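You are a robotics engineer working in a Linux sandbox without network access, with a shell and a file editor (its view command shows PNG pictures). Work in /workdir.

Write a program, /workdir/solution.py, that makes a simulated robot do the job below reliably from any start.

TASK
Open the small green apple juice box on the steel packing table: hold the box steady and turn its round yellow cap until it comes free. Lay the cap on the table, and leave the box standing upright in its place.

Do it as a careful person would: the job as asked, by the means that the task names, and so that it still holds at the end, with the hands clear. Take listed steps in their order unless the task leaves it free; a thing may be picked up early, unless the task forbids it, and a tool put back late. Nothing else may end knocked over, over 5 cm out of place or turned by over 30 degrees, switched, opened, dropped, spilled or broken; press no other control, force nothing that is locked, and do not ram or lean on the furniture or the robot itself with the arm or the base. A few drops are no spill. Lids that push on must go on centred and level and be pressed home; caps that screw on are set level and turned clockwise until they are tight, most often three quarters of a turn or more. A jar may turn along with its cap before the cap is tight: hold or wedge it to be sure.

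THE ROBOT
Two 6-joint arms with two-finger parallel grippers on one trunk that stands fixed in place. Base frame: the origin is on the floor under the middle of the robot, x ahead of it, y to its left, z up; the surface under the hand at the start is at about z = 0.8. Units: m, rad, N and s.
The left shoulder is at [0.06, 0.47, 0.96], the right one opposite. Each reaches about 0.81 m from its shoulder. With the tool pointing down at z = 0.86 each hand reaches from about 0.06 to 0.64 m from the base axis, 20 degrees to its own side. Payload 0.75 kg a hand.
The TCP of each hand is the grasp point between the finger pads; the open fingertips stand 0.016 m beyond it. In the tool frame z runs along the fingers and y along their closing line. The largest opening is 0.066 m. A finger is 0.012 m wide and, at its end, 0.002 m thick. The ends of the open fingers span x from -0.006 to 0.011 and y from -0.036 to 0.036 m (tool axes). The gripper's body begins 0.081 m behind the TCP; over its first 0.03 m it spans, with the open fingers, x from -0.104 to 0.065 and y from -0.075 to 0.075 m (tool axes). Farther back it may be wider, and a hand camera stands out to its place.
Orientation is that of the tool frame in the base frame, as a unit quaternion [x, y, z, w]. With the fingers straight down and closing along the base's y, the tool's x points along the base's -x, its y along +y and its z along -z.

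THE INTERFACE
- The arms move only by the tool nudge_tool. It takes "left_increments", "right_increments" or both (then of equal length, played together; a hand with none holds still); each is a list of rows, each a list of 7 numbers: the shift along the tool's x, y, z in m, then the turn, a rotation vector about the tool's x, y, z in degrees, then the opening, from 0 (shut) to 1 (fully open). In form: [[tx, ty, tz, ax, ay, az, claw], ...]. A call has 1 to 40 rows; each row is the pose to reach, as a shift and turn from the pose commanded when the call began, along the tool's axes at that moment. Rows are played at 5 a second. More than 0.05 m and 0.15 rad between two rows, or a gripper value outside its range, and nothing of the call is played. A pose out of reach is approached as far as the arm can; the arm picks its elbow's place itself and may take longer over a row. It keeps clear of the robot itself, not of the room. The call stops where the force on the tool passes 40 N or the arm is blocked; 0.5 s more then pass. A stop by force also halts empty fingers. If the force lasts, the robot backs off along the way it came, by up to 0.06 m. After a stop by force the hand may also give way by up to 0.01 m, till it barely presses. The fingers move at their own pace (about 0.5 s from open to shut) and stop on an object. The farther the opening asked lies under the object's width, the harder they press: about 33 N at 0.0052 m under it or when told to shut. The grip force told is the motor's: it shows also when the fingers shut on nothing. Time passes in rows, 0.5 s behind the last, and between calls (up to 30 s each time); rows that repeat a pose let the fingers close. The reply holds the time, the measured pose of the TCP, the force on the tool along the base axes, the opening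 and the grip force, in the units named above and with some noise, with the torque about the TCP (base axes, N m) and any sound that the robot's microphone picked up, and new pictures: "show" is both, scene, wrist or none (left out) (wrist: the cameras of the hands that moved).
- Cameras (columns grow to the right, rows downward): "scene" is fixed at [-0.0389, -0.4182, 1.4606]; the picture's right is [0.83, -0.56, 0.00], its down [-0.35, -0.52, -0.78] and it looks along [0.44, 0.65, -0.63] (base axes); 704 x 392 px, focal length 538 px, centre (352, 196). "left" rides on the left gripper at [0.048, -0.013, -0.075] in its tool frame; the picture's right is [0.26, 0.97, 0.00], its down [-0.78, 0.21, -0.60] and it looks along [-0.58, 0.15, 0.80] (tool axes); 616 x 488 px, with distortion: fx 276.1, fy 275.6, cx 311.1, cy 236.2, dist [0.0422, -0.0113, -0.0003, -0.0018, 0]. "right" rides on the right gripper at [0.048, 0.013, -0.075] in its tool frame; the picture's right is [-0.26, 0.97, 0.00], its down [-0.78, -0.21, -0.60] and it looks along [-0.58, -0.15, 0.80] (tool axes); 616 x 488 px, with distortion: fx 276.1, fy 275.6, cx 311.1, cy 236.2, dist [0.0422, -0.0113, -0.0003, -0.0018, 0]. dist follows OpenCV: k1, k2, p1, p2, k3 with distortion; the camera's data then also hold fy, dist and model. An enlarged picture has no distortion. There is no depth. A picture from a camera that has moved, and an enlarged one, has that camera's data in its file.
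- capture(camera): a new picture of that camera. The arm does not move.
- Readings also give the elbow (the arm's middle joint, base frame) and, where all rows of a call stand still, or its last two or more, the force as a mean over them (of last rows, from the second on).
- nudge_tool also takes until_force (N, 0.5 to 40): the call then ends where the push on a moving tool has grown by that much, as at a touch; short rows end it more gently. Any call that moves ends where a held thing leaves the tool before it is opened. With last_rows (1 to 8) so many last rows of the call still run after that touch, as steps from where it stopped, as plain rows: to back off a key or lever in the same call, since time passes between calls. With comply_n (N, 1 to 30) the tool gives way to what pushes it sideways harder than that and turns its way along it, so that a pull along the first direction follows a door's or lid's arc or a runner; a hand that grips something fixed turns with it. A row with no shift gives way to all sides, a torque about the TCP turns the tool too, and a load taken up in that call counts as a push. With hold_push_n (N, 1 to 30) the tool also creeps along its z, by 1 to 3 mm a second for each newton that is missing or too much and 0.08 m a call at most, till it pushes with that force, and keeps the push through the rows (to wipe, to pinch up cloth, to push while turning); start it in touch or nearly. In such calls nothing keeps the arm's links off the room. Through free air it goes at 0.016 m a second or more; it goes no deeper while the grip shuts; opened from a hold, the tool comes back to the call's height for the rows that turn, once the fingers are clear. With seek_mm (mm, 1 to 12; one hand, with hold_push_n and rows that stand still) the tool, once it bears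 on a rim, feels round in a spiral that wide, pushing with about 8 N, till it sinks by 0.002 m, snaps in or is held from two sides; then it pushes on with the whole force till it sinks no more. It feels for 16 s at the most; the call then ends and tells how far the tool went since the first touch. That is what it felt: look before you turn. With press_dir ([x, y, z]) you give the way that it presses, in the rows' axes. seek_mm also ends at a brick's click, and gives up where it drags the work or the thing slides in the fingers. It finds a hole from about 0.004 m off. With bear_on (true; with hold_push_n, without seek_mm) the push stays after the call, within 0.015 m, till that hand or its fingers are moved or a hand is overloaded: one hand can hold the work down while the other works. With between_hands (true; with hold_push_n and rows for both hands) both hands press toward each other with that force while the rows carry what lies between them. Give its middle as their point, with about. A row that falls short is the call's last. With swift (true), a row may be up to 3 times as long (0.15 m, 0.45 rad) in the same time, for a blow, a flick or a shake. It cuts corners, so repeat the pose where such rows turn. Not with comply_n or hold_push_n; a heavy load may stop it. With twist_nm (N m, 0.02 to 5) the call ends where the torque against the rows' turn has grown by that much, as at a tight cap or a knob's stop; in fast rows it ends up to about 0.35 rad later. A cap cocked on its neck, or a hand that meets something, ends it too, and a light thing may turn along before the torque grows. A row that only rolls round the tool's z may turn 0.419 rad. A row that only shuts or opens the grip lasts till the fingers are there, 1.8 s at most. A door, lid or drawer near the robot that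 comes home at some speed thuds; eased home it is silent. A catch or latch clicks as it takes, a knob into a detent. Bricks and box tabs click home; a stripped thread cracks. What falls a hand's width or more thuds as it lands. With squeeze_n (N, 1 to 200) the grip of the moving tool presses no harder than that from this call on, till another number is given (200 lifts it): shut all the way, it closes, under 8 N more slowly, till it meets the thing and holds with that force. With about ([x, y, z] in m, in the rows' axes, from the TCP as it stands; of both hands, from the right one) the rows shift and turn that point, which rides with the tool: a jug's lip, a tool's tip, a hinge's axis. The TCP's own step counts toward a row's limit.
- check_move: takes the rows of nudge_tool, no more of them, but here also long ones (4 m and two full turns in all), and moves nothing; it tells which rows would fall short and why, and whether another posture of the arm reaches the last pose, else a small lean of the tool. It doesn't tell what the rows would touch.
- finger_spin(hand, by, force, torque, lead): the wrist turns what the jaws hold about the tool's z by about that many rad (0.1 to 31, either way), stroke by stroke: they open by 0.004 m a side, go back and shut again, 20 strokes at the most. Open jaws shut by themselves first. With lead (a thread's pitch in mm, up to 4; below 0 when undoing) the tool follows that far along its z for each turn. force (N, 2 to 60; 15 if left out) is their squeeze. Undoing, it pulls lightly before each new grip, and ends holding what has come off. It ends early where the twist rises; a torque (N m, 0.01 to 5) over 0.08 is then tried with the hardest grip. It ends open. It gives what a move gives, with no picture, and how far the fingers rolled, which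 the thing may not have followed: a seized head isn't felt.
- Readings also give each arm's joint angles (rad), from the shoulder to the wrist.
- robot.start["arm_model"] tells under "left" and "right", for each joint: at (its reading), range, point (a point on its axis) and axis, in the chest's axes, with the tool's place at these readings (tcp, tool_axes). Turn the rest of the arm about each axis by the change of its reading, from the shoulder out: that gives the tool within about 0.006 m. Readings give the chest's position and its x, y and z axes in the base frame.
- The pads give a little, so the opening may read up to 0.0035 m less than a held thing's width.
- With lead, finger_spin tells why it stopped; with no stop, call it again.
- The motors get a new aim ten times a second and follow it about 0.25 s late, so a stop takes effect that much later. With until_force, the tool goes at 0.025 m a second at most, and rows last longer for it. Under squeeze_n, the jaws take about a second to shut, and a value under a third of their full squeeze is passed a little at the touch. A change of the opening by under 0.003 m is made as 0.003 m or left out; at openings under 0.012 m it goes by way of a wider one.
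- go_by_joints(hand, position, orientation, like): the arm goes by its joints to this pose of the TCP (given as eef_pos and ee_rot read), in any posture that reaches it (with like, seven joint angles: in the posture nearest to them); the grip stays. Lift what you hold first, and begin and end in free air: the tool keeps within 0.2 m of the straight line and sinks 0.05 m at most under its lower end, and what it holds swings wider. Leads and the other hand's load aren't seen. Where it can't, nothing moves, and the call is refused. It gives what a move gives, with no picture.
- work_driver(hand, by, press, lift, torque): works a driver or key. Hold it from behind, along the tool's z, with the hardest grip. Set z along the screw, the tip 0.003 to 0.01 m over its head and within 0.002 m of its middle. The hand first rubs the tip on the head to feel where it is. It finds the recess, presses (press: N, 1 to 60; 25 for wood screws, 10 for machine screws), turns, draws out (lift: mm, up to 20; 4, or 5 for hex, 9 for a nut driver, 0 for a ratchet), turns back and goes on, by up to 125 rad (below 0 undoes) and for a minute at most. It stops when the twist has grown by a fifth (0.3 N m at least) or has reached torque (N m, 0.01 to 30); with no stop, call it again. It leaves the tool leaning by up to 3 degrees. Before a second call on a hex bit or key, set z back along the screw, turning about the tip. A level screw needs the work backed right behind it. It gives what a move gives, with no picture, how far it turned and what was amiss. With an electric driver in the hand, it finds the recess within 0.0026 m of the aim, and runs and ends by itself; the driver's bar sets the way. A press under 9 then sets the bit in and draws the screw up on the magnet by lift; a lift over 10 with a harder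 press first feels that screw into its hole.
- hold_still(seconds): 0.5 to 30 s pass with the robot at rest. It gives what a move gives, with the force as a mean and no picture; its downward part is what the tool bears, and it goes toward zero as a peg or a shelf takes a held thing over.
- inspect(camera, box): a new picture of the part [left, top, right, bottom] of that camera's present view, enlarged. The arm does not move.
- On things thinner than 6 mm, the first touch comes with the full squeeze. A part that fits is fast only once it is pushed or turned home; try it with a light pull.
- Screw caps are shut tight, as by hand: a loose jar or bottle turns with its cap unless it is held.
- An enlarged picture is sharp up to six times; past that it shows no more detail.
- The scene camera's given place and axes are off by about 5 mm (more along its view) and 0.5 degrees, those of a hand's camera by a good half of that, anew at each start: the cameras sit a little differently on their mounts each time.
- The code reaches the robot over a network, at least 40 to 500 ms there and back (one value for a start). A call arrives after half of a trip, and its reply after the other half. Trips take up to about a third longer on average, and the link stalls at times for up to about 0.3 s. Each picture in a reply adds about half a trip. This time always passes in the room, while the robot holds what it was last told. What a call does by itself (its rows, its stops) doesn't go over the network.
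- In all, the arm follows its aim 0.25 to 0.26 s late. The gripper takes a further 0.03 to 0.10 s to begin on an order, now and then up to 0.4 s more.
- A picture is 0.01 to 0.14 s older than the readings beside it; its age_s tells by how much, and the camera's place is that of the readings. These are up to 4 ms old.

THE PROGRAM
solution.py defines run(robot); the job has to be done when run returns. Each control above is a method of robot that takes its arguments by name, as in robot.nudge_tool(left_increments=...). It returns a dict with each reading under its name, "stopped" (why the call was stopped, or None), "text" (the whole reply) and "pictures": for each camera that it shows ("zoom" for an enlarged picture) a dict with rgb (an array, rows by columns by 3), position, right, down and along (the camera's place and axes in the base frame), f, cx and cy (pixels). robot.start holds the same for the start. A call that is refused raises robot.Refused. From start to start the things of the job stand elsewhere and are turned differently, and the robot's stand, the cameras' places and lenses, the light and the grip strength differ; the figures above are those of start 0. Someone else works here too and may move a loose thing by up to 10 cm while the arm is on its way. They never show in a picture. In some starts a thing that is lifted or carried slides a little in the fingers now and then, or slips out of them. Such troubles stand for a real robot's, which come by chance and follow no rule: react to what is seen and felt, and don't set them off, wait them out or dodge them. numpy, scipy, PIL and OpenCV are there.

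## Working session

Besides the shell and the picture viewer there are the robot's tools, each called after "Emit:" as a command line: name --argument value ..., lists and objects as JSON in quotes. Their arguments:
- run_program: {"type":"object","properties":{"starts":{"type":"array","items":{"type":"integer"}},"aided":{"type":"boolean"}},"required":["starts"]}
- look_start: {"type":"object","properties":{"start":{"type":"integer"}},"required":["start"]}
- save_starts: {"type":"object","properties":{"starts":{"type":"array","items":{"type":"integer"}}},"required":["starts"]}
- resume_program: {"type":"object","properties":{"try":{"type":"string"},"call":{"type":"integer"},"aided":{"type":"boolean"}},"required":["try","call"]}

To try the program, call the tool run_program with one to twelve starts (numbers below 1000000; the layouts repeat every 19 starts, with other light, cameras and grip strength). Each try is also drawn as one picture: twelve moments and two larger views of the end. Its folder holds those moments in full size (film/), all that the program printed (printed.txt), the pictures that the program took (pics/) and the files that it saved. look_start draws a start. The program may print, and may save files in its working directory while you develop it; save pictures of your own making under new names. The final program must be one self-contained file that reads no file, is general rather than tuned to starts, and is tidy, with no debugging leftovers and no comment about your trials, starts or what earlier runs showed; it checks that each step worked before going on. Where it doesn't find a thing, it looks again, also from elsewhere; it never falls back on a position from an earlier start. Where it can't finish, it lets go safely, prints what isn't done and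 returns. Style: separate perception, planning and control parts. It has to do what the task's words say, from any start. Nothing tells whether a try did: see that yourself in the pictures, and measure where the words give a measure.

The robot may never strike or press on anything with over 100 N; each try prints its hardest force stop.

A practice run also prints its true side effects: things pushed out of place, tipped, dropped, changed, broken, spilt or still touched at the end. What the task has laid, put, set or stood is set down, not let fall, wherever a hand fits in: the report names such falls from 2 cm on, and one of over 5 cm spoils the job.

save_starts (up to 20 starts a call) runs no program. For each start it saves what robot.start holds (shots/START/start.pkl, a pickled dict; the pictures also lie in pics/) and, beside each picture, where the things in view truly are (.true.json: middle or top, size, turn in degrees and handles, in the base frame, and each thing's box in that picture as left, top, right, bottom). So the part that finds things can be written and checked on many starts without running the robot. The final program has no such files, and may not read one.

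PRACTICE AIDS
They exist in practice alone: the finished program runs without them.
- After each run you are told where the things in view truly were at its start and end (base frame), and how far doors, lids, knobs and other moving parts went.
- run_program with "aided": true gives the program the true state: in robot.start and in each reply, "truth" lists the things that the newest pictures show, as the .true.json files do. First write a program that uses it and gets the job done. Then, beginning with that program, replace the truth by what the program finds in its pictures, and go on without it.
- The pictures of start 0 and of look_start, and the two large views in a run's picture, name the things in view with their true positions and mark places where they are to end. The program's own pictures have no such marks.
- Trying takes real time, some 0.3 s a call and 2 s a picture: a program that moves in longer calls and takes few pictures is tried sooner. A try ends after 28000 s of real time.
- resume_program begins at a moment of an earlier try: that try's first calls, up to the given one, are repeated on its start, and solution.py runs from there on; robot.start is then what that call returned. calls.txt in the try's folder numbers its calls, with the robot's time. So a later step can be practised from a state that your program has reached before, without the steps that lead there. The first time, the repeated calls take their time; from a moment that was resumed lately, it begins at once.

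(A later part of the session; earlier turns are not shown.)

```bash
cd /workdir && ls dev && wc -l dev/*.py solution.py && cat dev/a_head.py dev/b_see.py
```

```text
a_head.py
b_see.py
build.py
build_inj.py
c_eyes.py
d_plan.py
data.py
dbg.py
e_arm.py
f_job.py
final_v2.py
final_v3.py
fit0.py
inject.py
kin.py
m1.py
m2.py
mont.py
p1.py
p2.py
p3.py
probe_lib.py
sol.py
t_cap.py
t_cap2.py
t_col.py
t_depth.py
t_dist.py
t_dump.py
t_events.py
t_expo.py
t_fing.py
t_fit.py
t_fric.py
t_held.py
t_held2.py
t_hover.py
t_map.py
t_margin.py
t_plans.py
t_reach.py
t_repro.py
t_see.py
t_servo.py
t_shape.py
t_shape2.py
t_shape3.py
t_slide.py
t_slip.py
t_stiff.py
t_sum.py
x_stick.py
    99 dev/a_head.py
   413 dev/b_see.py
    10 dev/build.py
    11 dev/build_inj.py
   103 dev/c_eyes.py
   185 dev/d_plan.py
    10 dev/data.py
    53 dev/dbg.py
   207 dev/e_arm.py
   339 dev/f_job.py
  1335 dev/final_v2.py
  1335 dev/final_v3.py
   143 dev/fit0.py
    96 dev/inject.py
    25 dev/kin.py
    41 dev/m1.py
    45 dev/m2.py
    12 dev/mont.py
    27 dev/p1.py
    30 dev/p2.py
    43 dev/p3.py
    49 dev/probe_lib.py
  1335 dev/sol.py
     8 dev/t_cap.py
    18 dev/t_cap2.py
    17 dev/t_col.py
    16 dev/t_depth.py
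    10 dev/t_dist.py
     7 dev/t_dump.py
    12 dev/t_events.py
    11 dev/t_expo.py
    51 dev/t_fing.py
    14 dev/t_fit.py
    14 dev/t_fric.py
    32 dev/t_held.py
    14 dev/t_held2.py
    44 dev/t_hover.py
    11 dev/t_map.py
    32 dev/t_margin.py
    13 dev/t_plans.py
    19 dev/t_reach.py
    11 dev/t_repro.py
    27 dev/t_see.py
    27 dev/t_servo.py
    44 dev/t_shape.py
    48 dev/t_shape2.py
    45 dev/t_shape3.py
    15 dev/t_slide.py
    17 dev/t_slip.py
    17 dev/t_stiff.py
    16 dev/t_sum.py
   337 dev/x_stick.py
  1335 solution.py
  8228 total
"""Open the green apple juice box.

One hand holds the box by its sides while the other unscrews the cap from above and lays it on the
table. The arms' readings are only roughly true, so each hand steers by what its own camera sees.
"""

from contextlib import suppress
from dataclasses import dataclass, replace

import cv2
import numpy as np
from scipy.ndimage import map_coordinates
from scipy.spatial.transform import Rotation

SIDES = ("left", "right")
UP = np.array([0.0, 0.0, 1.0])
TABLE_Z = 0.80

FULL_OPENING = 0.066
FINGERTIP = 0.016

BOX_HALF = np.array([0.024, 0.019])
BOX_HEIGHT = 0.1053
CAP_RADIUS = 0.0136
CAP_BOTTOM = 0.110
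CAP_TOP = 0.121
CAP_MIDDLE = (CAP_BOTTOM + CAP_TOP) / 2


class Unfinished(Exception):
    """A step could not be done."""


def unit(vector):
    return vector / np.linalg.norm(vector)


def turn(rotation_vector):
    return Rotation.from_rotvec(rotation_vector).as_matrix()


def turn_of(matrix):
    return Rotation.from_matrix(matrix).as_rotvec()


def wrapped(angle, period=2 * np.pi):
    return (angle + period / 2) % period - period / 2


def bearing(vector):
    return np.arctan2(vector[1], vector[0])


def level(angle):
    """The horizontal unit vector with this bearing."""
    return np.array([np.cos(angle), np.sin(angle), 0.0])


@dataclass(frozen=True)
class Pose:
    """A position, and axes as the columns of a matrix, in the base frame."""

    position: np.ndarray
    axes: np.ndarray

    @property
    def yaw(self):
        return bearing(self.axes[:, 0])

    def at(self, local):
        return self.position + np.asarray(local) @ self.axes.T

    def local(self, point):
        return (np.asarray(point) - self.position) @ self.axes

    def shifted(self, shift):
        return Pose(self.position + shift, self.axes)

    def moved(self, twist, pivot=(0.0, 0.0, 0.0)):
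        """Shifted by twist[:3] and turned by twist[3:] about a point given in its own axes."""
        axes = turn(twist[3:]) @ self.axes
        return Pose(self.at(pivot) + twist[:3] - axes @ pivot, axes)

    def twist_to(self, other):
        return np.r_[other.position - self.position, turn_of(other.axes @ self.axes.T)]

    def carries(self, inner):
        """The base-frame pose of something given in this pose's axes."""
        return Pose(self.at(inner.position), self.axes @ inner.axes)

    def sees(self, other):
        """Another pose, expressed in this pose's axes."""
        return Pose(self.local(other.position), self.axes.T @ other.axes)


def upright(position, yaw=0.0):
    return Pose(np.asarray(position, float), turn(yaw * UP))


# ----------------------------------------------------------------------------------------------
# Perception
# ----------------------------------------------------------------------------------------------

GREEN, YELLOW, RED, PLAIN = (255, 0, 0), (0, 255, 0), (0, 0, 220), (0, 0, 0)
EDGE_GREEN, LETTERED_YELLOW = (160, 0, 0), (0, 50, 0)
BOX_MIDDLE = np.array([0.0, 0.0, 0.08])


def ramp(value, zero, one):
    return np.clip((value - zero) / (one - zero), 0, 1)


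def colour_classes(rgb):
    """How green, how yellow and how red each pixel is, from 0 to 1."""
    r, g, b = np.moveaxis(rgb.astype(np.float32) + 6, 2, 0)
    hue, strength = (g - b) / np.maximum(r - b, 1), (r - b) / r
    green = ramp((g - np.maximum(r, b)) / g, 0.08, 0.28)
    overexposed = ramp(np.minimum(r, g), 240, 258)
    yellow = ramp(strength * (1 + 0.7 * overexposed), 0.25, 0.5) * ramp(hue, 0.56, 0.68) * ramp(hue, 1.3, 1.1)
    red = ramp(strength, 0.2, 0.4) * ramp(hue, 0.4, 0.2)
    return np.dstack([green, yellow, red]).astype(np.float32)


def blurred(image, sigma):
    return cv2.GaussianBlur(image, (0, 0), sigma)


def ring(radius, z):
    angles = np.linspace(0, 2 * np.pi, 40, endpoint=False)
    return np.column_stack([radius * np.cos(angles), radius * np.sin(angles), np.full(40, z)])


def rectangle(half_x, half_y, z):
    return np.array([[half_x, half_y, z], [-half_x, half_y, z], [-half_x, -half_y, z], [half_x, -half_y, z]])


CAP_SOLID = np.vstack([ring(CAP_RADIUS, CAP_BOTTOM), ring(0.013, 0.1192), ring(0.0115, CAP_TOP)])


@dataclass(frozen=True)
class Camera:
    """A picture with its camera's pose and lens, and the solids known to block its view."""

    rgb: np.ndarray
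    pose: Pose
    focal: np.ndarray
    centre: np.ndarray
    distortion: np.ndarray
    blockers: tuple = ()

    @staticmethod
    def of(picture):
        axes = np.column_stack([picture["right"], picture["down"], picture["along"]])
        return Camera(
            picture["rgb"],
            Pose(np.array(picture["position"], float), turn(turn_of(axes))),
            np.array([picture["f"], picture.get("fy", picture["f"])]),
            np.array([picture["cx"], picture["cy"]]) - 0.5,
            np.array(picture.get("dist", np.zeros(5)), float),
        )

    @property
    def size(self):
        return np.array(self.rgb.shape[1::-1])

    def project(self, points):
        local = self.pose.local(points)
        x, y = np.moveaxis(local[..., :2] / np.maximum(local[..., 2:], 1e-3), -1, 0)
        k1, k2, p1, p2 = self.distortion[:4]
        r2 = np.minimum(x * x + y * y, 2.5)
        gain = 1 + k1 * r2 + k2 * r2 * r2
        u = x * gain + 2 * p1 * x * y + p2 * (r2 + 2 * x * x)
        v = y * gain + 2 * p2 * x * y + p1 * (r2 + 2 * y * y)
        return np.stack([u, v], -1) * self.focal + self.centre

    def at_height(self, pixel, z):
        """Where a pixel's ray meets a level plane, or None."""
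        ideal = ((np.asarray(pixel, float) - self.centre) / self.focal).reshape(1, 1, 2)
        ray = self.pose.axes @ np.r_[cv2.undistortPoints(ideal, np.eye(3), self.distortion).ravel(), 1.0]
        if ray[2] > -0.05 or self.pose.position[2] < z:
            return None
        return self.pose.position + ray * (z - self.pose.position[2]) / ray[2]

    def outline(self, solids):
        """A mask of the pixels that these convex solids cover."""
        mask = np.zeros(self.rgb.shape[:2], np.uint8)
        for solid in solids:
            cv2.fillPoly(mask, [cv2.convexHull(self.project(solid).clip(-1e4, 1e4).astype(np.int32))], 1)
        return mask

    def sample(self, image, points):
        """The image's values at a grid of points, and which of the points are in the picture."""
        pixels = self.project(points).clip(-1e4, 1e4).astype(np.float32)
        inside = np.all((pixels >= 0) & (pixels <= self.size - 1), axis=-1)
        return cv2.remap(image, pixels, None, cv2.INTER_LINEAR), inside


class BoxModel:
    """The juice box as flat coloured patches; origin under its middle, x along its wide faces."""

    def __init__(self, capped=True, cap_lift=0.0):
        self.top = np.vstack([rectangle(0.0221, 0.0169, z) for z in (BOX_HEIGHT, BOX_HEIGHT - 0.001)])
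        self.ears = [
            np.array([[x, -0.016, BOX_HEIGHT], [x, 0.016, BOX_HEIGHT], [x, 0, BOX_HEIGHT - 0.0155]])
            for x in (0.0235, -0.0235)
        ]
        self.collar = ring(0.0163, 0.1065)
        if capped:
            self.spout = CAP_SOLID + cap_lift * UP, YELLOW
        else:
            self.spout = np.vstack([ring(0.011, 0.1065), ring(0.011, 0.118)]), PLAIN
        heights = np.linspace(0.0024, BOX_HEIGHT, 9)
        self.body = np.vstack([self._wall(k, u, heights) for k in range(4) for u in (-1, -0.5, 0, 0.5)])
        self.faces = [(level(k * np.pi / 2), self._wall(k, 0, BOX_HEIGHT / 2), self._label(k)) for k in range(4)]

    @staticmethod
    def _wall(face, across, z):
        """Points on one of the four slightly bulging walls; across runs from -1 to 1."""
        across, z = np.broadcast_arrays(np.asarray(across, float), np.asarray(z, float))
        swell = np.abs(np.sin(np.pi * z / BOX_HEIGHT)) ** 0.7
        half_x, half_y, pillow = 0.0207 + 0.0018 * swell, 0.0155, swell * (1 - across**2)
        if face % 2:
            points = np.stack([-across * half_x, half_y + 0.0021 * pillow, z], -1)
        else:
            points = np.stack([half_x + 0.0003 * pillow, across * half_y, z], -1)
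        return points * ([1, 1, 1] if face < 2 else [-1, -1, 1])

    def _band(self, face, half, low, high):
        z, across = np.linspace(low, high, 9), np.linspace(-half, half, 5)[1:-1]
        edges = (-half, z), (across, high), (half, z[::-1]), (across[::-1], low)
        return np.vstack([self._wall(face, *edge) for edge in edges])

    def _label(self, face):
        ground = self._band(face, 1, 0.0024, BOX_HEIGHT), GREEN
        if face % 2 == 0:
            return [ground, (self._band(face, 0.985, 0.004, 0.0969), PLAIN)]
        apple = ring(1, 0)
        return [
            ground,
            (self._band(face, 0.99, 0.0473, 0.0782), YELLOW),
            (self._band(face, 0.88, 0.0585, 0.0692), LETTERED_YELLOW),
            (self._wall(face, 0.76 * apple[:, 0], 0.0237 + 0.0188 * apple[:, 1]), RED),
        ]

    def layers(self, eye):
        """(points, colour, washed out by glare at a grazing view) from back to front."""
        lid = [(self.top, GREEN, False), (self.collar, PLAIN, False), (*self.spout, False)]
        height = eye[2] - BOX_HEIGHT
        layers = [] if height > 0 else lid[::-1]
        layers.append((self.body, EDGE_GREEN, height > 1.5 * np.hypot(*eye[:2])))
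        layers += [(ear, GREEN, False) for ear in self.ears]
        for normal, middle, patches in self.faces:
            facing = normal @ unit(eye - middle)
            if facing > 0:
                layers += [(points, colour, facing < 0.3) for points, colour in patches]
        layers += [(ear, GREEN, False) for ear in self.ears if (eye[0] - ear[0, 0]) * ear[0, 0] > 0]
        return layers + lid if height > 0 else layers


CAPPED_BOX, OPEN_BOX = BoxModel(True), BoxModel(False)


class Window:
    """An undistorted cut-out of a picture round a box pose, in which drawings of the box are compared."""

    def __init__(self, camera, box, pixels, margin):
        eye = camera.pose.position
        corners = box.at(np.vstack([rectangle(*BOX_HALF, 0), rectangle(*BOX_HALF, CAP_TOP)]))
        along = unit(box.at(BOX_MIDDLE) - eye)
        right = unit(np.cross(along, box.axes[:, 2]))
        self.pose = Pose(eye, np.column_stack([right, np.cross(along, right), along]))
        flat = self._flat(corners).clip(-1.5, 1.5)
        span = np.sqrt(np.prod(np.ptp(flat, axis=0)))
        low, high = flat.min(0) - margin * span, flat.max(0) + margin * span
        self.focal = pixels / np.sqrt(np.prod(high - low))
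        self.size = 4 * np.ceil((high - low) * self.focal / 4).astype(int)
        self.low = low
        grid = np.dstack(np.meshgrid(*(np.arange(2 * n) + 0.5 for n in self.size))) / (2 * self.focal) + low
        self.rgb, inside = camera.sample(
            blurred(camera.rgb, 0.6), self.pose.at(np.dstack([grid, np.ones(grid.shape[:2])]))
        )
        self.colours = colour_classes(self.rgb)
        hidden = self._paint([(solid, (255, 0, 0)) for solid in camera.blockers], 2, 1)[..., 0]
        self.visible = inside * (1 - hidden)

    def _flat(self, points):
        local = self.pose.local(points)
        return local[:, :2] / np.maximum(local[:, 2:], 0.005)

    def _shrunk(self, image, scale):
        return cv2.resize(image, [int(n * scale) for n in self.size], interpolation=cv2.INTER_AREA)

    def _paint(self, solids, scale, fine=4):
        width, height = (self.size * scale * fine).astype(int)
        canvas = np.zeros((height, width, 3), np.uint8)
        for points, colour in solids:
            pixels = (self._flat(points) - self.low) * self.focal * scale * fine - 0.5
            cv2.fillPoly(canvas, [cv2.convexHull(np.round(16 * pixels).astype(np.int32))], colour, shift=4)
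        return self._shrunk(canvas, scale).astype(np.float32) / 255

    def seen(self, scale):
        return self._shrunk(self.colours, scale)

    def drawn(self, model, box, scale):
        layers = model.layers(box.local(self.pose.position))
        return self._paint([(box.at(points), colour) for points, colour, _ in layers], scale)

    def in_view(self, scale):
        return self._shrunk(self.visible, scale)

    def unglared(self, model, box, scale):
        layers = model.layers(box.local(self.pose.position))
        glare = self._paint([(box.at(points), (255 * int(washed), 0, 0)) for points, _, washed in layers], scale)
        return 1 - cv2.dilate(glare[..., 0], np.ones((3, 3)))

    def weights(self, model, box, scale):
        return (self.in_view(scale) * self.unglared(model, box, scale))[..., None]

    def pixel_size(self, box, scale):
        return self.pose.local(box.at(BOX_MIDDLE))[2] / (self.focal * scale)

    def yellow_share(self, solid):
        """Which share of a solid's outline is yellow, as far as it is in view."""
        shown = self._paint([(solid, (255, 0, 0))], 1)[..., 0] * self.in_view(1)
        return (shown * self.seen(1)[..., 1]).sum() / (shown.sum() + 1e-6)


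@dataclass(frozen=True)
class Sighting:
    """A fitted box pose; match is 1 where drawing and picture agree fully, 0 where not at all."""

    pose: Pose
    match: float
    window: Window

    @property
    def good(self):
        return self.match > 0.7

    @property
    def capped(self):
        return self.window.yellow_share(self.pose.at(CAP_SOLID)) > 0.4


def best_placement(camera, model, guesses, margin):
    """The guess, slid sideways in the picture, whose drawing covers the seen colours best."""
    window = Window(camera, guesses[0], 110 * (1 + margin), margin)
    in_view = window.in_view(0.5)
    seen = blurred(window.seen(0.5) * in_view[..., None], 1.2)
    scored = []
    for guess in guesses:
        drawn = window.drawn(model, guess, 0.5) * window.unglared(model, guess, 0.5)[..., None]
        drawn = blurred(drawn, 1.2)
        x, y, width, height = cv2.boundingRect((drawn.max(2) > 0.02).astype(np.uint8))
        if width == 0:
            continue
        drawn = drawn[y : y + height, x : x + width]
        gain = 2.5 * cv2.matchTemplate(seen, drawn, cv2.TM_CCORR)
        gain -= cv2.matchTemplate(in_view, (drawn**2).sum(2), cv2.TM_CCORR)
        _, score, _, corner = cv2.minMaxLoc(gain)
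        shift = window.pose.axes[:, :2] @ np.subtract(corner, (x, y)) * window.pixel_size(guess, 0.5)
        scored.append((score, guess.shifted(shift)))
    return max(scored, key=lambda item: item[0])[1] if scored else guesses[0]


def on_table(camera, box):
    """An upright box, slid along the line of sight until it stands on the table."""
    middle = camera.at_height(camera.project(box.at(BOX_MIDDLE)), TABLE_Z + BOX_MIDDLE[2])
    return box if middle is None else Pose(middle - BOX_MIDDLE, box.axes)


def fit_box(camera, model, box, expected, spread):
    """Refine a box pose, coarse to fine; spread tells how far it may stray from the expected one."""
    for margin, scale in ((0.3, 0.25), (0.2, 0.5), (0.15, 1.0)):
        window = Window(camera, box, 160, margin)
        seen, weights = window.seen(scale), window.weights(model, box, scale)
        steps = 0.7 * window.pixel_size(box, scale) * np.array([1, 1, 1, 25, 25, 40])

        def misfit(pose):
            return blurred((window.drawn(model, pose, scale) - seen) * weights, 1.0).ravel()

        for _ in range(8):
            error = misfit(box)
            slopes = np.column_stack(
                [misfit(box.moved(d, BOX_MIDDLE)) - misfit(box.moved(-d, BOX_MIDDLE)) for d in np.diag(steps)]
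            ) / (2 * steps)
            trusted = slopes / (1 + (error[:, None] / 0.5) ** 2)
            stray = expected.twist_to(box)
            stray[:3] = box.at(BOX_MIDDLE) - expected.at(BOX_MIDDLE)
            normal = trusted.T @ slopes + np.diag(spread**-2.0 + 0.003 / steps**2)
            change = -np.linalg.solve(normal, trusted.T @ error + stray / spread**2)
            change /= max(1.0, np.abs(change / steps).max() / 8)
            box = box.moved(change, BOX_MIDDLE)
            if np.abs(change / steps).max() < 0.1:
                break
    whole = blurred(window.drawn(model, box, 1) * window.unglared(model, box, 1)[..., None], 1.5)
    drawn, seen = blurred(window.drawn(model, box, 1) * weights, 1.5), blurred(seen * weights, 1.5)
    seen *= cv2.dilate((whole.max(2) > 0.02).astype(np.uint8), np.ones((9, 9)))[..., None]
    match = (drawn * seen).sum() / np.sqrt((drawn**2).sum() * (seen**2).sum() + 1e-6)
    shown = drawn.sum() / (whole.sum() + 1e-6)
    return Sighting(box, float(match * min(1.0, shown / 0.5)), window)


def within_work_area(point):
    return 0.1 < point[0] < 0.72 and abs(point[1]) < 0.7


def box_candidates(camera):
    """Places on the table under green patches that have yellow close by, the likeliest first."""
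    colours = colour_classes(blurred(camera.rgb, 0.7))
    painted = ((colours[..., 0] > 0.5) | (colours[..., 1] > 0.7)).astype(np.uint8)
    count, labels, _, middles = cv2.connectedComponentsWithStats(cv2.dilate(painted, np.ones((7, 7))))
    green, yellow = (np.bincount(labels.ravel(), colours[..., k].ravel(), count) for k in (0, 1))
    places = []
    for k in 1 + np.argsort(-(green * yellow)[1:]):
        point = camera.at_height(middles[k], TABLE_Z + BOX_MIDDLE[2])
        if green[k] > 12 and point is not None and within_work_area(point):
            places.append(point - BOX_MIDDLE)
    return places[:3]


@dataclass(frozen=True)
class LooseCap:
    """A cap lying on the table; size and misfit compare the seen outline with the drawn one."""

    place: np.ndarray
    size: float
    misfit: float

    @property
    def good(self):
        return 0.82 < self.size < 1.18 and self.misfit < 0.035


def fit_cap(camera, outline):
    """Compare an outline's widths in all directions with a cap's; None if it isn't over the table."""
    directions = ring(1, 0)[:, :2]
    extents = outline @ directions.T
    middle = camera.at_height(2 * extents.max(0) @ directions / len(directions), TABLE_Z + CAP_TOP - CAP_MIDDLE)
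    if middle is None or not within_work_area(middle):
        return None
    drawn = camera.project(middle + CAP_SOLID - CAP_MIDDLE * UP) @ directions.T
    ratios = (np.ptp(extents, axis=0) + 1) / np.ptp(drawn, axis=0)
    return LooseCap(np.r_[middle[:2], TABLE_Z], ratios.mean(), ratios.std() / ratios.mean())


def loose_caps(camera, purity):
    """A cap fitted to each patch of at least so pure a yellow that is roughly of a cap's size."""
    yellow = colour_classes(blurred(camera.rgb, 0.7))[..., 1] > purity
    mask = cv2.morphologyEx(yellow.astype(np.uint8), cv2.MORPH_OPEN, np.ones((3, 3)))
    outlines = cv2.findContours(mask, cv2.RETR_EXTERNAL, cv2.CHAIN_APPROX_SIMPLE)[0]
    caps = [fit_cap(camera, outline[:, 0]) for outline in outlines if cv2.contourArea(outline) > 30]
    return [cap for cap in caps if cap is not None and 0.6 < cap.size < 1.4]


def clutter(camera, place, radius=0.045):
    """How unlike bare steel the table looks round a place: about 0 where it is bare, 1 and more where not."""
    line = np.arange(-radius, radius, 0.0015)
    offsets = np.dstack([*np.meshgrid(line, line), np.zeros((len(line), len(line)))])
    patch, inside = camera.sample(blurred(camera.rgb.astype(np.float32), 0.8), place + offsets)
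    hidden, _ = camera.sample(cv2.dilate(camera.outline(camera.blockers), np.ones((15, 15))), place + offsets)
    near = np.linalg.norm(offsets, axis=2) < radius
    shown = near & (cv2.erode((inside & (hidden == 0)).astype(np.uint8), np.ones((9, 9))) > 0)
    if shown.sum() < 0.2 * near.sum():
        return 1.0
    light = np.log(patch + 25)
    edges = np.abs(blurred(light, 0.8) - blurred(light, 1.8)).max(2)
    return np.percentile(edges[shown], 98) / 0.05 + 0.7 * (1 - shown.sum() / near.sum())


def fingertip_outline(opening):
    """Points along the outline of both fingertips as a hand camera sees it, with their directions."""
    points, directions = [], []
    for side in (1, -1):
        heel = np.array([-0.0018, side * opening / 2, FINGERTIP])
        toe = np.array([0.008, side * opening / 2, FINGERTIP])
        back = toe + [0, side * 0.0016, 0]
        edges = (heel + [-0.0043, 0, -0.025], heel), (heel, toe), (back, back + [0.004, side * 0.009, -0.02])
        for first, last in edges:
            points.append(first + np.linspace(0.08, 0.92, 12)[:, None] * (last - first))
            directions.append(np.tile(side * (last - first), (12, 1)))
    return np.vstack(points), np.vstack(directions)


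def finger_solids(opening):
    """Generous hulls of the two fingers, in tool axes."""
    sections = (FINGERTIP + 0.001, -0.003, 0.009, 0.003), (-0.04, -0.013, 0.021, 0.028)
    return [
        np.array([[x, side * (opening / 2 + y), z] for z, *xs, thick in sections for x in xs for y in (-0.001, thick)])
        for side in (1, -1)
    ]


def mount_error(camera, opening):
    """How far a hand camera (posed in tool axes) sits from its stated place, going by the fingertips."""
    points, directions = fingertip_outline(opening)
    tangents = camera.project(points + 0.01 * directions) - camera.project(points)
    outward = (tangents / np.linalg.norm(tangents, axis=1, keepdims=True))[:, ::-1] * [1, -1]
    light = np.log(blurred(camera.rgb.astype(np.float32).mean(2), 0.8) + 15)
    error = np.zeros(3)
    for span, count, width in ((0.01, 21, 2.5), (0.0015, 11, 1.2), (0.0004, 9, 1.2)):
        line = np.linspace(-span, span, count)
        shifts = error + np.stack(np.meshgrid(line, line, line), -1).reshape(-1, 3)
        pixels = camera.project(points - shifts[:, None])
        outer, inner = (
            map_coordinates(light, (pixels + way * width * outward).T[::-1], order=1, mode="nearest") for way in (1, -1)
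        )
        contrast = np.tanh((outer - inner) / 0.6).mean(0)
        error = shifts[contrast.argmax()]
    return error if contrast.max() > 0.4 else np.zeros(3)
```

```bash
cd /workdir && cat dev/c_eyes.py dev/d_plan.py
```

```text
class Eyes:
    """Takes pictures and finds things in them. A hand's camera gives places as that hand reads them."""

    ON_TABLE = np.array([1, 1, 1e-4, 1e-3, 1e-3, 1])
    NEAR_TABLE = np.array([1, 1, 0.01, 0.03, 0.03, 1])
    PURE, PALE = 0.7, 0.35  # Pure yellow leaves out the cap's reflection in the steel; pale takes in glare.

    def __init__(self, robot, arms):
        self.robot, self.arms = robot, arms
        self.mounts = {}
        for side, arm in arms.items():
            camera = Camera.of(robot.start["pictures"][side])
            self.mounts[side] = mount_error(replace(camera, pose=arm.pose.sees(camera.pose)), arm.width)
            print("mount", side, self.mounts[side] * 1e3)  # DBG

    def _camera(self, name, picture):
        camera = Camera.of(picture)
        if name == "scene":
            return camera
        tool, width = self.arms[name].pose, self.arms[name].width
        fingers = tuple(tool.at(solid) for solid in finger_solids(width))
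        return replace(camera, pose=camera.pose.shifted(tool.axes @ self.mounts[name]), blockers=fingers)

    def view(self, name):
        return self._camera(name, self.robot.capture(camera=name)["pictures"][name])

    def close_view(self, name, view, point, radius):
        """An enlarged picture round a point, or the plain view where that would gain nothing."""
        middle = view.project(point)
        half = radius * view.focal[0] / max(view.pose.local(point)[2], 1e-3)
        low, high = np.maximum(middle - half, 0), np.minimum(middle + half, view.size)
        if np.min(high - low) < 12 or half > view.size[1] / 2:
            return view
        reply = self.robot.inspect(camera=name, box=[int(edge) for edge in (*low, *high)])
        return self._camera(name, reply["pictures"]["zoom"])

    def _fit_anew(self, camera, model, place, spread):
        box = upright(place)
        for margin in (0.6, 0.25):
            guesses = [upright(box.position, yaw) for yaw in np.radians(np.arange(0, 180, 15))]
            box = on_table(camera, best_placement(camera, model, guesses, margin))
        return fit_box(camera, model, box, box, spread)

    def search(self, name, models=(CAPPED_BOX,)):
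        """Look for the box anywhere in a camera's view."""
        view = self.view(name)
        spread = self.ON_TABLE if name == "scene" else self.NEAR_TABLE

        def best_of(camera, places):
            found = [self._fit_anew(camera, model, place, spread) for place in places for model in models]
            return max(found, key=lambda sighting: sighting.match, default=None)

        best = best_of(view, box_candidates(view))
        if best is not None:
            best = best_of(self.close_view(name, view, best.pose.at(BOX_MIDDLE), 0.11), [best.pose.position])
        if best is not None: report("search %s capped %s" % (name, best.capped), best, CAPPED_BOX if best.capped else OPEN_BOX)  # DBG
        return best if best is not None and best.good else None

    def track(self, name, expected, slack):
        """Look for the box within slack of where it is expected."""
        view = self.view(name)
        ray = unit(expected.at(BOX_MIDDLE) - view.pose.position)
        guesses = [expected.shifted(depth * slack * ray) for depth in (0, -0.5, 0.5, -1, 1)]
        guess = best_placement(view, CAPPED_BOX, guesses, 0.2 + slack / 0.07)
        sighting = fit_box(view, CAPPED_BOX, guess, expected, np.r_[[slack] * 3, 0.03, 0.03, 0.015])
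        report("track " + name, sighting, CAPPED_BOX, expected)  # DBG
        return sighting if sighting.good else None

    def spot(self, name, expected):
        """Roughly place the box from above; a hand may hide much of it, so the table gives its distance."""
        view = self.view(name)
        guess = on_table(view, best_placement(view, CAPPED_BOX, [expected], 0.8))
        sighting = fit_box(view, CAPPED_BOX, guess, guess, np.r_[self.ON_TABLE[:5], 0.015])
        report("spot " + name, sighting, CAPPED_BOX, expected)  # DBG
        return sighting if sighting.good else None

    def study_top(self, name, expected, model, hidden=()):
        """Fit the box's top precisely, in an enlarged picture from above."""
        view = self.close_view(name, self.view(name), expected.at(BOX_HEIGHT * UP), 0.055)
        view = replace(view, blockers=(*view.blockers, *hidden))
        guess = best_placement(view, model, [expected], 0.4)
        sighting = fit_box(view, model, guess, expected, np.array([0.02, 0.02, 0.02, 0.04, 0.04, 0.2]))
        report("top " + name, sighting, model, expected)  # DBG
        return sighting if sighting.good else None

    def find_cap(self, name, near, radius):
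        """Where the cap lies flat on the table within a radius of a place, or None."""
        view = self.view(name)
        patches = [cap.place for cap in loose_caps(view, self.PALE) if np.linalg.norm(cap.place - near) < radius]
        snap("cap " + name, view.rgb); print("patches", name, [p * 1e3 for p in patches], "near", near * 1e3)  # DBG
        for patch in sorted(patches, key=lambda patch: np.linalg.norm(patch - near))[:4]:
            close = self.close_view(name, view, patch, 0.045)
            for cap in loose_caps(close, self.PURE) + loose_caps(close, self.PALE):
                snap("cap %.2f %.3f" % (cap.size, cap.misfit), close.rgb); print("cap", cap.place * 1e3, "size %.2f misfit %.3f" % (cap.size, cap.misfit))  # DBG
                if cap.good and np.linalg.norm(cap.place - patch) < 0.02:
                    return cap.place
        return None

    def cap_clings(self, name):
        """Whether the cap, let go on the table, has gone aside with one of the fingers."""
        offsets = [self.arms[name].pose.local(cap.place) for cap in loose_caps(self.view(name), self.PALE)]
        print("released", [offset * 1e3 for offset in offsets])  # DBG
        return any(abs(ahead) < 0.02 and 0.006 < abs(aside) < 0.025 for ahead, aside, _ in offsets)
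# ----------------------------------------------------------------------------------------------
# Planning
# ----------------------------------------------------------------------------------------------

HOLD_HEIGHT = 0.070
HOLD_SHORT = 0.005
HOLD_TILT = np.radians(6)
LOOK_BACK = 0.15
SWING_HEIGHT = 0.19
SPARE_REACH = 0.036  # A nearly straight arm is hard to place finely.
NEAR_STRIP = np.array([0.31, 0.35, 0.39])  # Distances ahead at which the hands work with ease.
LOOKOUTS = (0.20, 75), (0.38, 75), (0.28, 45)  # Distance ahead, and degrees by which the hand faces inward.

CAP_IN_HAND = np.array([0.001, 0.0, FINGERTIP - 0.0025])
DEEPER_GRIP = 0.006
HELD_CAP_HULL = np.vstack([ring(CAP_RADIUS + 0.003, z) for z in (-0.002, 0.021)])
OVER_BOX = CAP_MIDDLE + 0.035
STROKE = np.radians(120)
THREAD_TURN = np.radians(270)
THREAD_LIFT = 0.003

HAND_SPHERES = np.array(
    [
        [0.003, 0.02, -0.01, 0.02],
        [0.003, -0.02, -0.01, 0.02],
        [0.003, 0.03, -0.055, 0.03],
        [0.003, -0.03, -0.055, 0.03],
        [0.0, 0.05, -0.1, 0.028],
        [0.0, -0.05, -0.1, 0.028],
        [0.048, 0.0, -0.08, 0.025],
        [-0.08, 0.0, -0.115, 0.04],
        [0.0, 0.0, -0.14, 0.05],
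        [0.0, 0.0, -0.21, 0.05],
    ]
)
BOX_SPHERES = np.array([[0.0, 0.0, z, 0.03] for z in (0.02, 0.05, 0.08, 0.095)])


class Kinematics:
    """One arm's chain of joints."""

    def __init__(self, start, side):
        model = start["arm_model"][side]
        chest = Pose(np.array(start["chest position"]), np.array(start["chest axes"]).T)
        self.angles, self.limits = np.array(model["at"]), np.array(model["range"])
        self.points, self.axes = chest.at(model["point"]), np.array(model["axis"]) @ chest.axes.T
        self.tool = chest.carries(Pose(np.array(model["tcp"]), turn(turn_of(np.array(model["tool_axes"]).T))))
        self.shoulder = self.points[1]

    def forward(self, angles):
        """The tool's pose, and its twist for a turn of each joint."""
        link, points, axes = Pose(np.zeros(3), np.eye(3)), [], []
        for point, axis, angle in zip(self.points, self.axes, angles - self.angles):
            points.append(link.at(point))
            axes.append(link.axes @ axis)
            swing = cv2.Rodrigues(axis * angle)[0]
            link = link.carries(Pose(point - swing @ point, swing))
        tool = link.carries(self.tool)
        return tool, np.vstack([np.cross(axes, tool.position - points).T, np.transpose(axes)])

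    def inverse(self, pose, seed):
        """The joint angles near the seed that reach a pose, or None."""
        angles, weights = np.array(seed, float), np.array([1, 1, 1, 0.2, 0.2, 0.2])
        for _ in range(60):
            tool, jacobian = self.forward(angles)
            error, jacobian = tool.twist_to(pose) * weights, jacobian * weights[:, None]
            if np.linalg.norm(error) < 2e-4:
                return angles
            change = jacobian.T @ np.linalg.solve(jacobian @ jacobian.T + 1e-4 * np.eye(6), error)
            angles = np.clip(angles + change / max(1.0, np.abs(change).max() / 0.4), *self.limits.T)
        return None

    def from_the_side(self, pose):
        return self.inverse(pose, [self.angles[0], 0.5, 0, 2, 0, -0.7, 0])

    def from_above(self, pose):
        return self.inverse(pose, np.r_[self.angles[:6], 0.0])

    def outward(self, point):
        return bearing(point - self.shoulder)

    def distance(self, point):
        return np.hypot(*(point - self.shoulder)[:2])


def pointing(heading, tilt):
    """Tool axes with the fingers along a bearing, tilted down, and closing level."""
    along = np.cos(tilt) * level(heading) - np.sin(tilt) * UP
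    under = -np.sin(tilt) * level(heading) - np.cos(tilt) * UP
    return np.column_stack([under, np.cross(along, under), along])


def square_to(box, heading):
    """The heading nearest to the given one that is square to a face, in the box's axes."""
    return np.round((heading - box.yaw) / (np.pi / 2)) * np.pi / 2


def hold_pose(box, heading, back=0.0):
    """The holding hand on the box, or drawn back from there: higher, and tilted to keep the box in view."""
    square = square_to(box, heading)
    position = (HOLD_HEIGHT + 0.05 * back + 2.5 * back**2) * UP - (HOLD_SHORT + back) * level(square)
    return box.carries(Pose(position, pointing(square, HOLD_TILT + 1.5 * back)))


def cap_pose(ground, heading, height):
    """A hand that points down, placed for a cap whose middle is this high over a pose's origin."""
    axes = pointing(heading - ground.yaw, np.pi / 2)
    return ground.carries(Pose(height * UP - axes @ CAP_IN_HAND, axes))


def lookout(kinematics, ahead, inward):
    """A pose out of the other hand's way, from which this hand's camera overlooks the work."""
    side = np.sign(kinematics.shoulder[1])
    return Pose(np.array([ahead, side * 0.36, TABLE_Z + 0.28]), pointing(-side * np.radians(inward), np.pi / 2))


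def clearance(pose, spheres, other_pose, other_spheres):
    gaps = np.linalg.norm(pose.at(spheres[:, :3])[:, None] - other_pose.at(other_spheres[:, :3]), axis=2)
    return (gaps - spheres[:, 3:] - other_spheres[:, 3]).min()


@dataclass(frozen=True)
class Plan:
    """Who holds and who turns, the holder's heading, and its shift of a box that the turner cannot reach."""

    holder: str
    turner: str
    heading: float
    shift: np.ndarray


def shift_into_reach(box, kinematics, spare):
    """The shortest shift toward an arm that lets its hand hover over the cap with reach to spare, or None."""
    outward = kinematics.outward(box.position)
    for length in np.arange(0, 0.23, 0.025):
        farthest = box.shifted((spare - length) * level(outward))
        if kinematics.from_above(cap_pose(farthest, outward, OVER_BOX)) is not None:
            return -length * level(outward)
    return None


def hold_plans(box, kinematics, spare):
    """Feasible plans, the best first: the nearer arm turns, the other comes from the near side, its wrist straight."""
    ranked = []
    for holder, turner in (SIDES, SIDES[::-1]):
        shift = shift_into_reach(box, kinematics[turner], spare)
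        if shift is None:
            continue
        for heading in wrapped(box.yaw + np.arange(4) * np.pi / 2):
            aside = abs(wrapped(heading - 0.9 * kinematics[holder].outward(box.position)))
            look = hold_pose(box, heading, LOOK_BACK)
            poses = look, hold_pose(box, heading), hold_pose(box.shifted(shift), heading)
            if aside < 1.3 and all(kinematics[holder].from_the_side(pose) is not None for pose in poses):
                overreach = max(0.0, look.position[0] - NEAR_STRIP[-1])
                cost = aside + 8 * kinematics[turner].distance(box.position) + 4 * overreach
                ranked.append((cost + 20 * np.linalg.norm(shift), Plan(holder, turner, heading, shift)))
    return [plan for _, plan in sorted(ranked, key=lambda item: item[0])]


def stroke_start(box, plan, kinematics):
    """The turning hand's heading as a stroke begins; half way through, its camera faces the holder."""
    outward = kinematics.outward(box.position)
    room = kinematics.limits[6, 1] - 0.25 - STROKE / 2
    return outward + np.clip(wrapped(plan.heading + np.pi - outward), -room, room) - STROKE / 2


def free_heading(place, obstacles, margin, kinematics):
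    """A heading for a hand at a cap on the table that clears the (pose, spheres) obstacles, or None."""
    for aside in sorted(np.radians(np.arange(-165, 166, 15)), key=abs):
        heading = kinematics.outward(place) + aside
        low, high = (cap_pose(upright(place), heading, height) for height in (0.005, OVER_BOX))
        if all(clearance(low, HAND_SPHERES, *obstacle) > margin for obstacle in obstacles):
            if all(kinematics.from_above(pose) is not None for pose in (low, high)):
                return heading
    return None


def cap_places(box, kinematics, view):
    """Places for the cap on an arm's side of the box; first those that look bare and are close by."""
    side, ranked = np.sign(kinematics.shoulder[1]), []
    for x in NEAR_STRIP:
        for aside in (0.14, 0.17, 0.21, 0.25):
            place = np.array([x, box.position[1] + side * aside, TABLE_Z])
            ranked.append((clutter(view, place) + 4 * aside + 4 * abs(x - NEAR_STRIP.mean()), place))
    return [place for _, place in sorted(ranked, key=lambda item: item[0])]
```

```bash
cd /workdir && cat dev/e_arm.py; cat dev/build.py dev/build_inj.py dev/t_repro.py
```

```text
# ----------------------------------------------------------------------------------------------
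# Control
# ----------------------------------------------------------------------------------------------


class Link:
    """Sends orders to the robot and keeps its latest readings."""

    def __init__(self, robot):
        self.robot, self.readings = robot, robot.start

    def order(self, control, **arguments):
        self.readings = getattr(self.robot, control)(**arguments)
        return self.readings


class Arm:
    """One arm. Its joints stick short of their aim, so the commanded pose is kept apart from the read one."""

    SHOULDER = 1
    FRICTION_LAG = np.array([0.0035, 0.017, 0.0, 0.007, 0.005, 0.006, 0.004])
    USUAL_SAG = np.array([0.0, -0.015, 0.0, -0.003, 0.0, 0.0, 0.0])

    def __init__(self, link, side):
        self.link, self.side = link, side
        self.kinematics = Kinematics(link.readings, side)
        self.rest = self.aim = self.pose
        self.opening = 1.0
        self.sag = self.USUAL_SAG

    def _reading(self, name):
        return np.array(self.link.readings[f"{self.side}_{name}"])

    @property
    def pose(self):
        return Pose(self._reading("eef_pos"), Rotation.from_quat(self._reading("ee_rot")).as_matrix())

    @property
    def angles(self):
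        return self._reading("joint angles")

    @property
    def width(self):
        return float(self._reading("gripper_width"))

    @property
    def height(self):
        return self.pose.position[2]

    @property
    def upward_force(self):
        return self._reading("wrist_force")[2]

    def _play(self, path, **options):
        """Play poses as rows; False if the call was stopped or fell short."""
        local = [self.aim.sees(pose) for pose in path]
        rows = [np.r_[pose.position, np.degrees(turn_of(pose.axes)), self.opening].tolist() for pose in local]
        reply = self.link.order("nudge_tool", **{f"{self.side}_increments": rows}, **options)
        fell_short = "out of reach" in reply["text"]
        done = not reply["stopped"] and not fell_short
        self.aim = path[-1] if done else self.pose
        if fell_short and not reply["stopped"]:
            # The robot doesn't tell which pose it commanded instead, so a known one is set.
            with suppress(self.link.robot.Refused):
                self._go_by_joints(self.pose, self.angles)
        return done

    def _go_by_joints(self, target, angles):
        stopped = self.link.order(
            "go_by_joints",
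            hand=self.side,
            position=target.position.tolist(),
            orientation=Rotation.from_matrix(target.axes).as_quat().tolist(),
            like=angles.tolist(),
        )["stopped"]
        self.aim = self.pose if stopped else target
        return not stopped

    def command(self, aim, step=0.025):
        """Move the commanded pose along a straight line; False if that ended early."""
        first, twist = self.aim, self.aim.twist_to(aim)
        count = int(max(np.linalg.norm(twist[:3]) / step, np.linalg.norm(twist[3:]) / 0.13)) + 1
        path = [first.moved(twist * k / count) for k in range(1, count + 1)]
        return all(self._play(path[k : k + 40]) for k in range(0, count, 40))

    def _joint_change(self, pose):
        """How far each joint has to turn from the read pose to another one, or None."""
        now, then = (self.kinematics.inverse(end, self.angles) for end in (self.pose, pose))
        return None if now is None or then is None else then - now

    def _aim_for(self, target):
        """The command that should bring the read pose to the target, given the friction in each joint."""
        wanted, lag = self._joint_change(target), self._joint_change(self.aim)
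        if wanted is None or lag is None:
            return target
        jacobian = self.kinematics.forward(self.angles + wanted)[1]
        stand_in = self._sparing_shoulder(jacobian, wanted[self.SHOULDER])
        way = np.sign(wanted + stand_in)
        lead = self.sag + way * np.clip(way * (lag - self.sag), self.FRICTION_LAG, 1.3 * self.FRICTION_LAG)
        return target.moved(jacobian @ (stand_in + np.where(np.abs(wanted + stand_in) > 0.0015, lead, lag)))

    def _sparing_shoulder(self, jacobian, wanted):
        """The shoulder sticks most, so for a small turn the other joints stand in and the tool leans a little."""
        others = jacobian * np.array([1, 1, 1, 0.02, 0.02, 0.02])[:, None]
        missing = others[:, self.SHOULDER] * wanted
        others[:, self.SHOULDER] = 0
        change = np.linalg.pinv(others, rcond=1e-3) @ missing
        change[self.SHOULDER] = -wanted
        return change if np.linalg.norm(jacobian[3:] @ change) < 0.022 else np.zeros(7)

    def _learn_sag(self, before):
        """A joint that has just moved lags by its friction; what lag remains is its sag under the arm's weight."""
        moved, lag = self.angles - before, self._joint_change(self.aim)
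        if lag is not None:
            sag = np.clip(lag - np.sign(moved) * self.FRICTION_LAG, self.USUAL_SAG - 0.015, self.USUAL_SAG + 0.015)
            self.sag = self.sag + np.where(np.abs(moved) > 0.008, 0.7, 0.0) * (sag - self.sag)

    def reach(self, target, tolerance=0.025, step=0.025):
        """Go to a pose, correcting until the read position is within the tolerance; False if it stays well off."""
        stops = 0
        for _ in range(5):
            before = self.angles
            if self.command(self._aim_for(target), step):
                self._learn_sag(before)
            else:
                stops += 1
            if self.is_at(target, tolerance) or stops == 3:
                break
        return self.is_at(target, 2.5 * tolerance)

    def is_at(self, target, tolerance):
        error = self.pose.twist_to(target)
        return np.linalg.norm(error[:3]) < tolerance and np.linalg.norm(error[3:]) < 0.025 + 8 * tolerance

    def relax(self, shift=(0.0, 0.0, 0.0)):
        """Just carry the arm's weight where it is; a shift makes it press that way."""
        jacobian = self.kinematics.forward(self.angles)[1]
        return self.command(self.pose.moved(jacobian @ self.sag).shifted(shift))

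    def travel(self, target, tolerance=0.025):
        """Go straight to a pose that points down, rolling the way round for which the wrist has room."""
        angles = self.kinematics.from_above(target.shifted(-0.04 * level(self.kinematics.outward(target.position))))
        if angles is not None and abs(angles[6] - self.angles[6]) > 2.0:
            halfway = self.kinematics.forward((self.angles + angles) / 2)[0]
            self.command(Pose((self.aim.position + target.position) / 2, halfway.axes))
        return self.reach(target, tolerance)

    def rise_to(self, height):
        return self.height > height - 0.015 or self.reach(self.pose.shifted((height - self.height) * UP))

    def touch_down(self):
        """Sink in small steps until the hand bears on something; False if it never does or loses what it holds."""
        free, width, stalled = self.upward_force, self.width, 0
        for _ in range(50):
            height = self.height
            self.command(self.aim.shifted(-0.004 * UP))
            stalled = stalled + 1 if height - self.height < 0.0015 else 0
            if self.width < width - 0.005:
                return False
            if stalled and self.upward_force > max(free, 6) + 6 or stalled > 3:
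                self.relax()
                return True
        return False

    def roll(self, angle):
        """Turn the wrist anticlockwise as seen from behind the hand, and tell how far it went."""
        first, done = self.pose, 0.0
        for _ in range(4):
            self.relax(-0.002 * UP)
            through = self.command(self.aim.moved(np.r_[0, 0, 0, (done - angle) * self.aim.axes[:, 2]]))
            done = -turn_of(first.sees(self.pose).axes)[2]
            if through:
                break
        return done

    def swing_to(self, target, angles):
        """Go by the joints, which may change the arm's posture; where the robot finds no way, ask from higher up."""
        for _ in range(3):
            try:
                return self._go_by_joints(target, angles)
            except self.link.robot.Refused:
                print("refused")  # DBG
                self.rise_to(self.height + 0.025)
        return False

    def stand_by(self, post):
        return self.travel(lookout(self.kinematics, *post))

    def go_home(self):
        """Rise over the box's height and return to the pose in which the arm began."""
        if self.is_at(self.rest, 0.03):
            return True
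        if self.pose.axes[2, 2] < -0.6:
            self.rise_to(TABLE_Z + OVER_BOX + FINGERTIP)
            return self.travel(self.rest)
        self.rise_to(TABLE_Z + SWING_HEIGHT)
        return self.swing_to(self.rest, self.kinematics.angles)

    def open(self, width=FULL_OPENING):
        self.opening = width / FULL_OPENING
        self._play([self.aim] * 2)

    def grip(self, force):
        """Shut the fingers with a limited force and tell the width they hold."""
        self.opening = 0.0
        self._play([self.aim] * 3, squeeze_n=force)
        return self.width
import sys,re
job=sys.argv[1] if len(sys.argv)>1 else 'f_job'
final=len(sys.argv)>2
parts=[open(f'/workdir/dev/{p}.py').read().strip('\n') for p in('a_head','b_see','c_eyes','d_plan','e_arm',job)]
text='\n\n\n'.join(parts)+'\n'
if final: text=''.join(l for l in text.splitlines(True) if '# DBG' not in l)
else: text+='\n\n'+open('/workdir/dev/dbg.py').read()
compile(text,'solution.py','exec')
open('/workdir/solution.py','w').write(text)
print(len(text.splitlines()),'lines')
import sys,subprocess,pickle,json,glob
subprocess.run(['python3','/workdir/dev/build.py'])
L={}
for k in range(19):
    st=pickle.load(open(f'/workdir/shots/{k}/start.pkl','rb')) if False else None
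    t=[x for f in glob.glob(f'/workdir/shots/{k}/**/*scene*.true.json',recursive=True) for x in (lambda j: j if isinstance(j,list) else j['things'])(json.load(open(f))) if x['name']=='juice box' and x['centre'][0]<.8]
    L[k]=t[0]['centre'][:2]+[t[0].get('yaw')]
F={int(a.split('=')[0])%19:a.split('=')[1] for a in sys.argv[1:]}
print({k:L[k] for k in (F or L)})
s=open('/workdir/solution.py').read()+open('/workdir/dev/inject.py').read().replace('@LAYOUTS@',repr(L)).replace('@FAULTS@',repr(F))
compile(s,'s','exec'); open('/workdir/solution.py','w').write(s)
import sys,json; sys.path.insert(0,'/workdir/dev')
from sol import *
np.set_printoptions(precision=3,suppress=True)
def cam(p):
    j=json.load(open(p+'.json')); j['rgb']=cv2.imread(p+'.png')[...,::-1].copy(); return Camera.of(j)
E_=Eyes.__new__(Eyes)
d='runs/059_start830018/pics/'
for a,b in (('001_scene','002_zoom'),('004_scene','005_zoom'),('013_scene','014_zoom')):
    v=cam(d+a); s=max([E_._fit_anew(v,CAPPED_BOX,p,Eyes.ON_TABLE) for p in box_candidates(v)],key=lambda s:s.match)
    z=E_._fit_anew(cam(d+b),CAPPED_BOX,s.pose.position,Eyes.ON_TABLE)
    print(a,s.pose.position,np.degrees(s.pose.yaw),s.match,'| zoom',z.pose.position,np.degrees(z.pose.yaw),z.match)
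```

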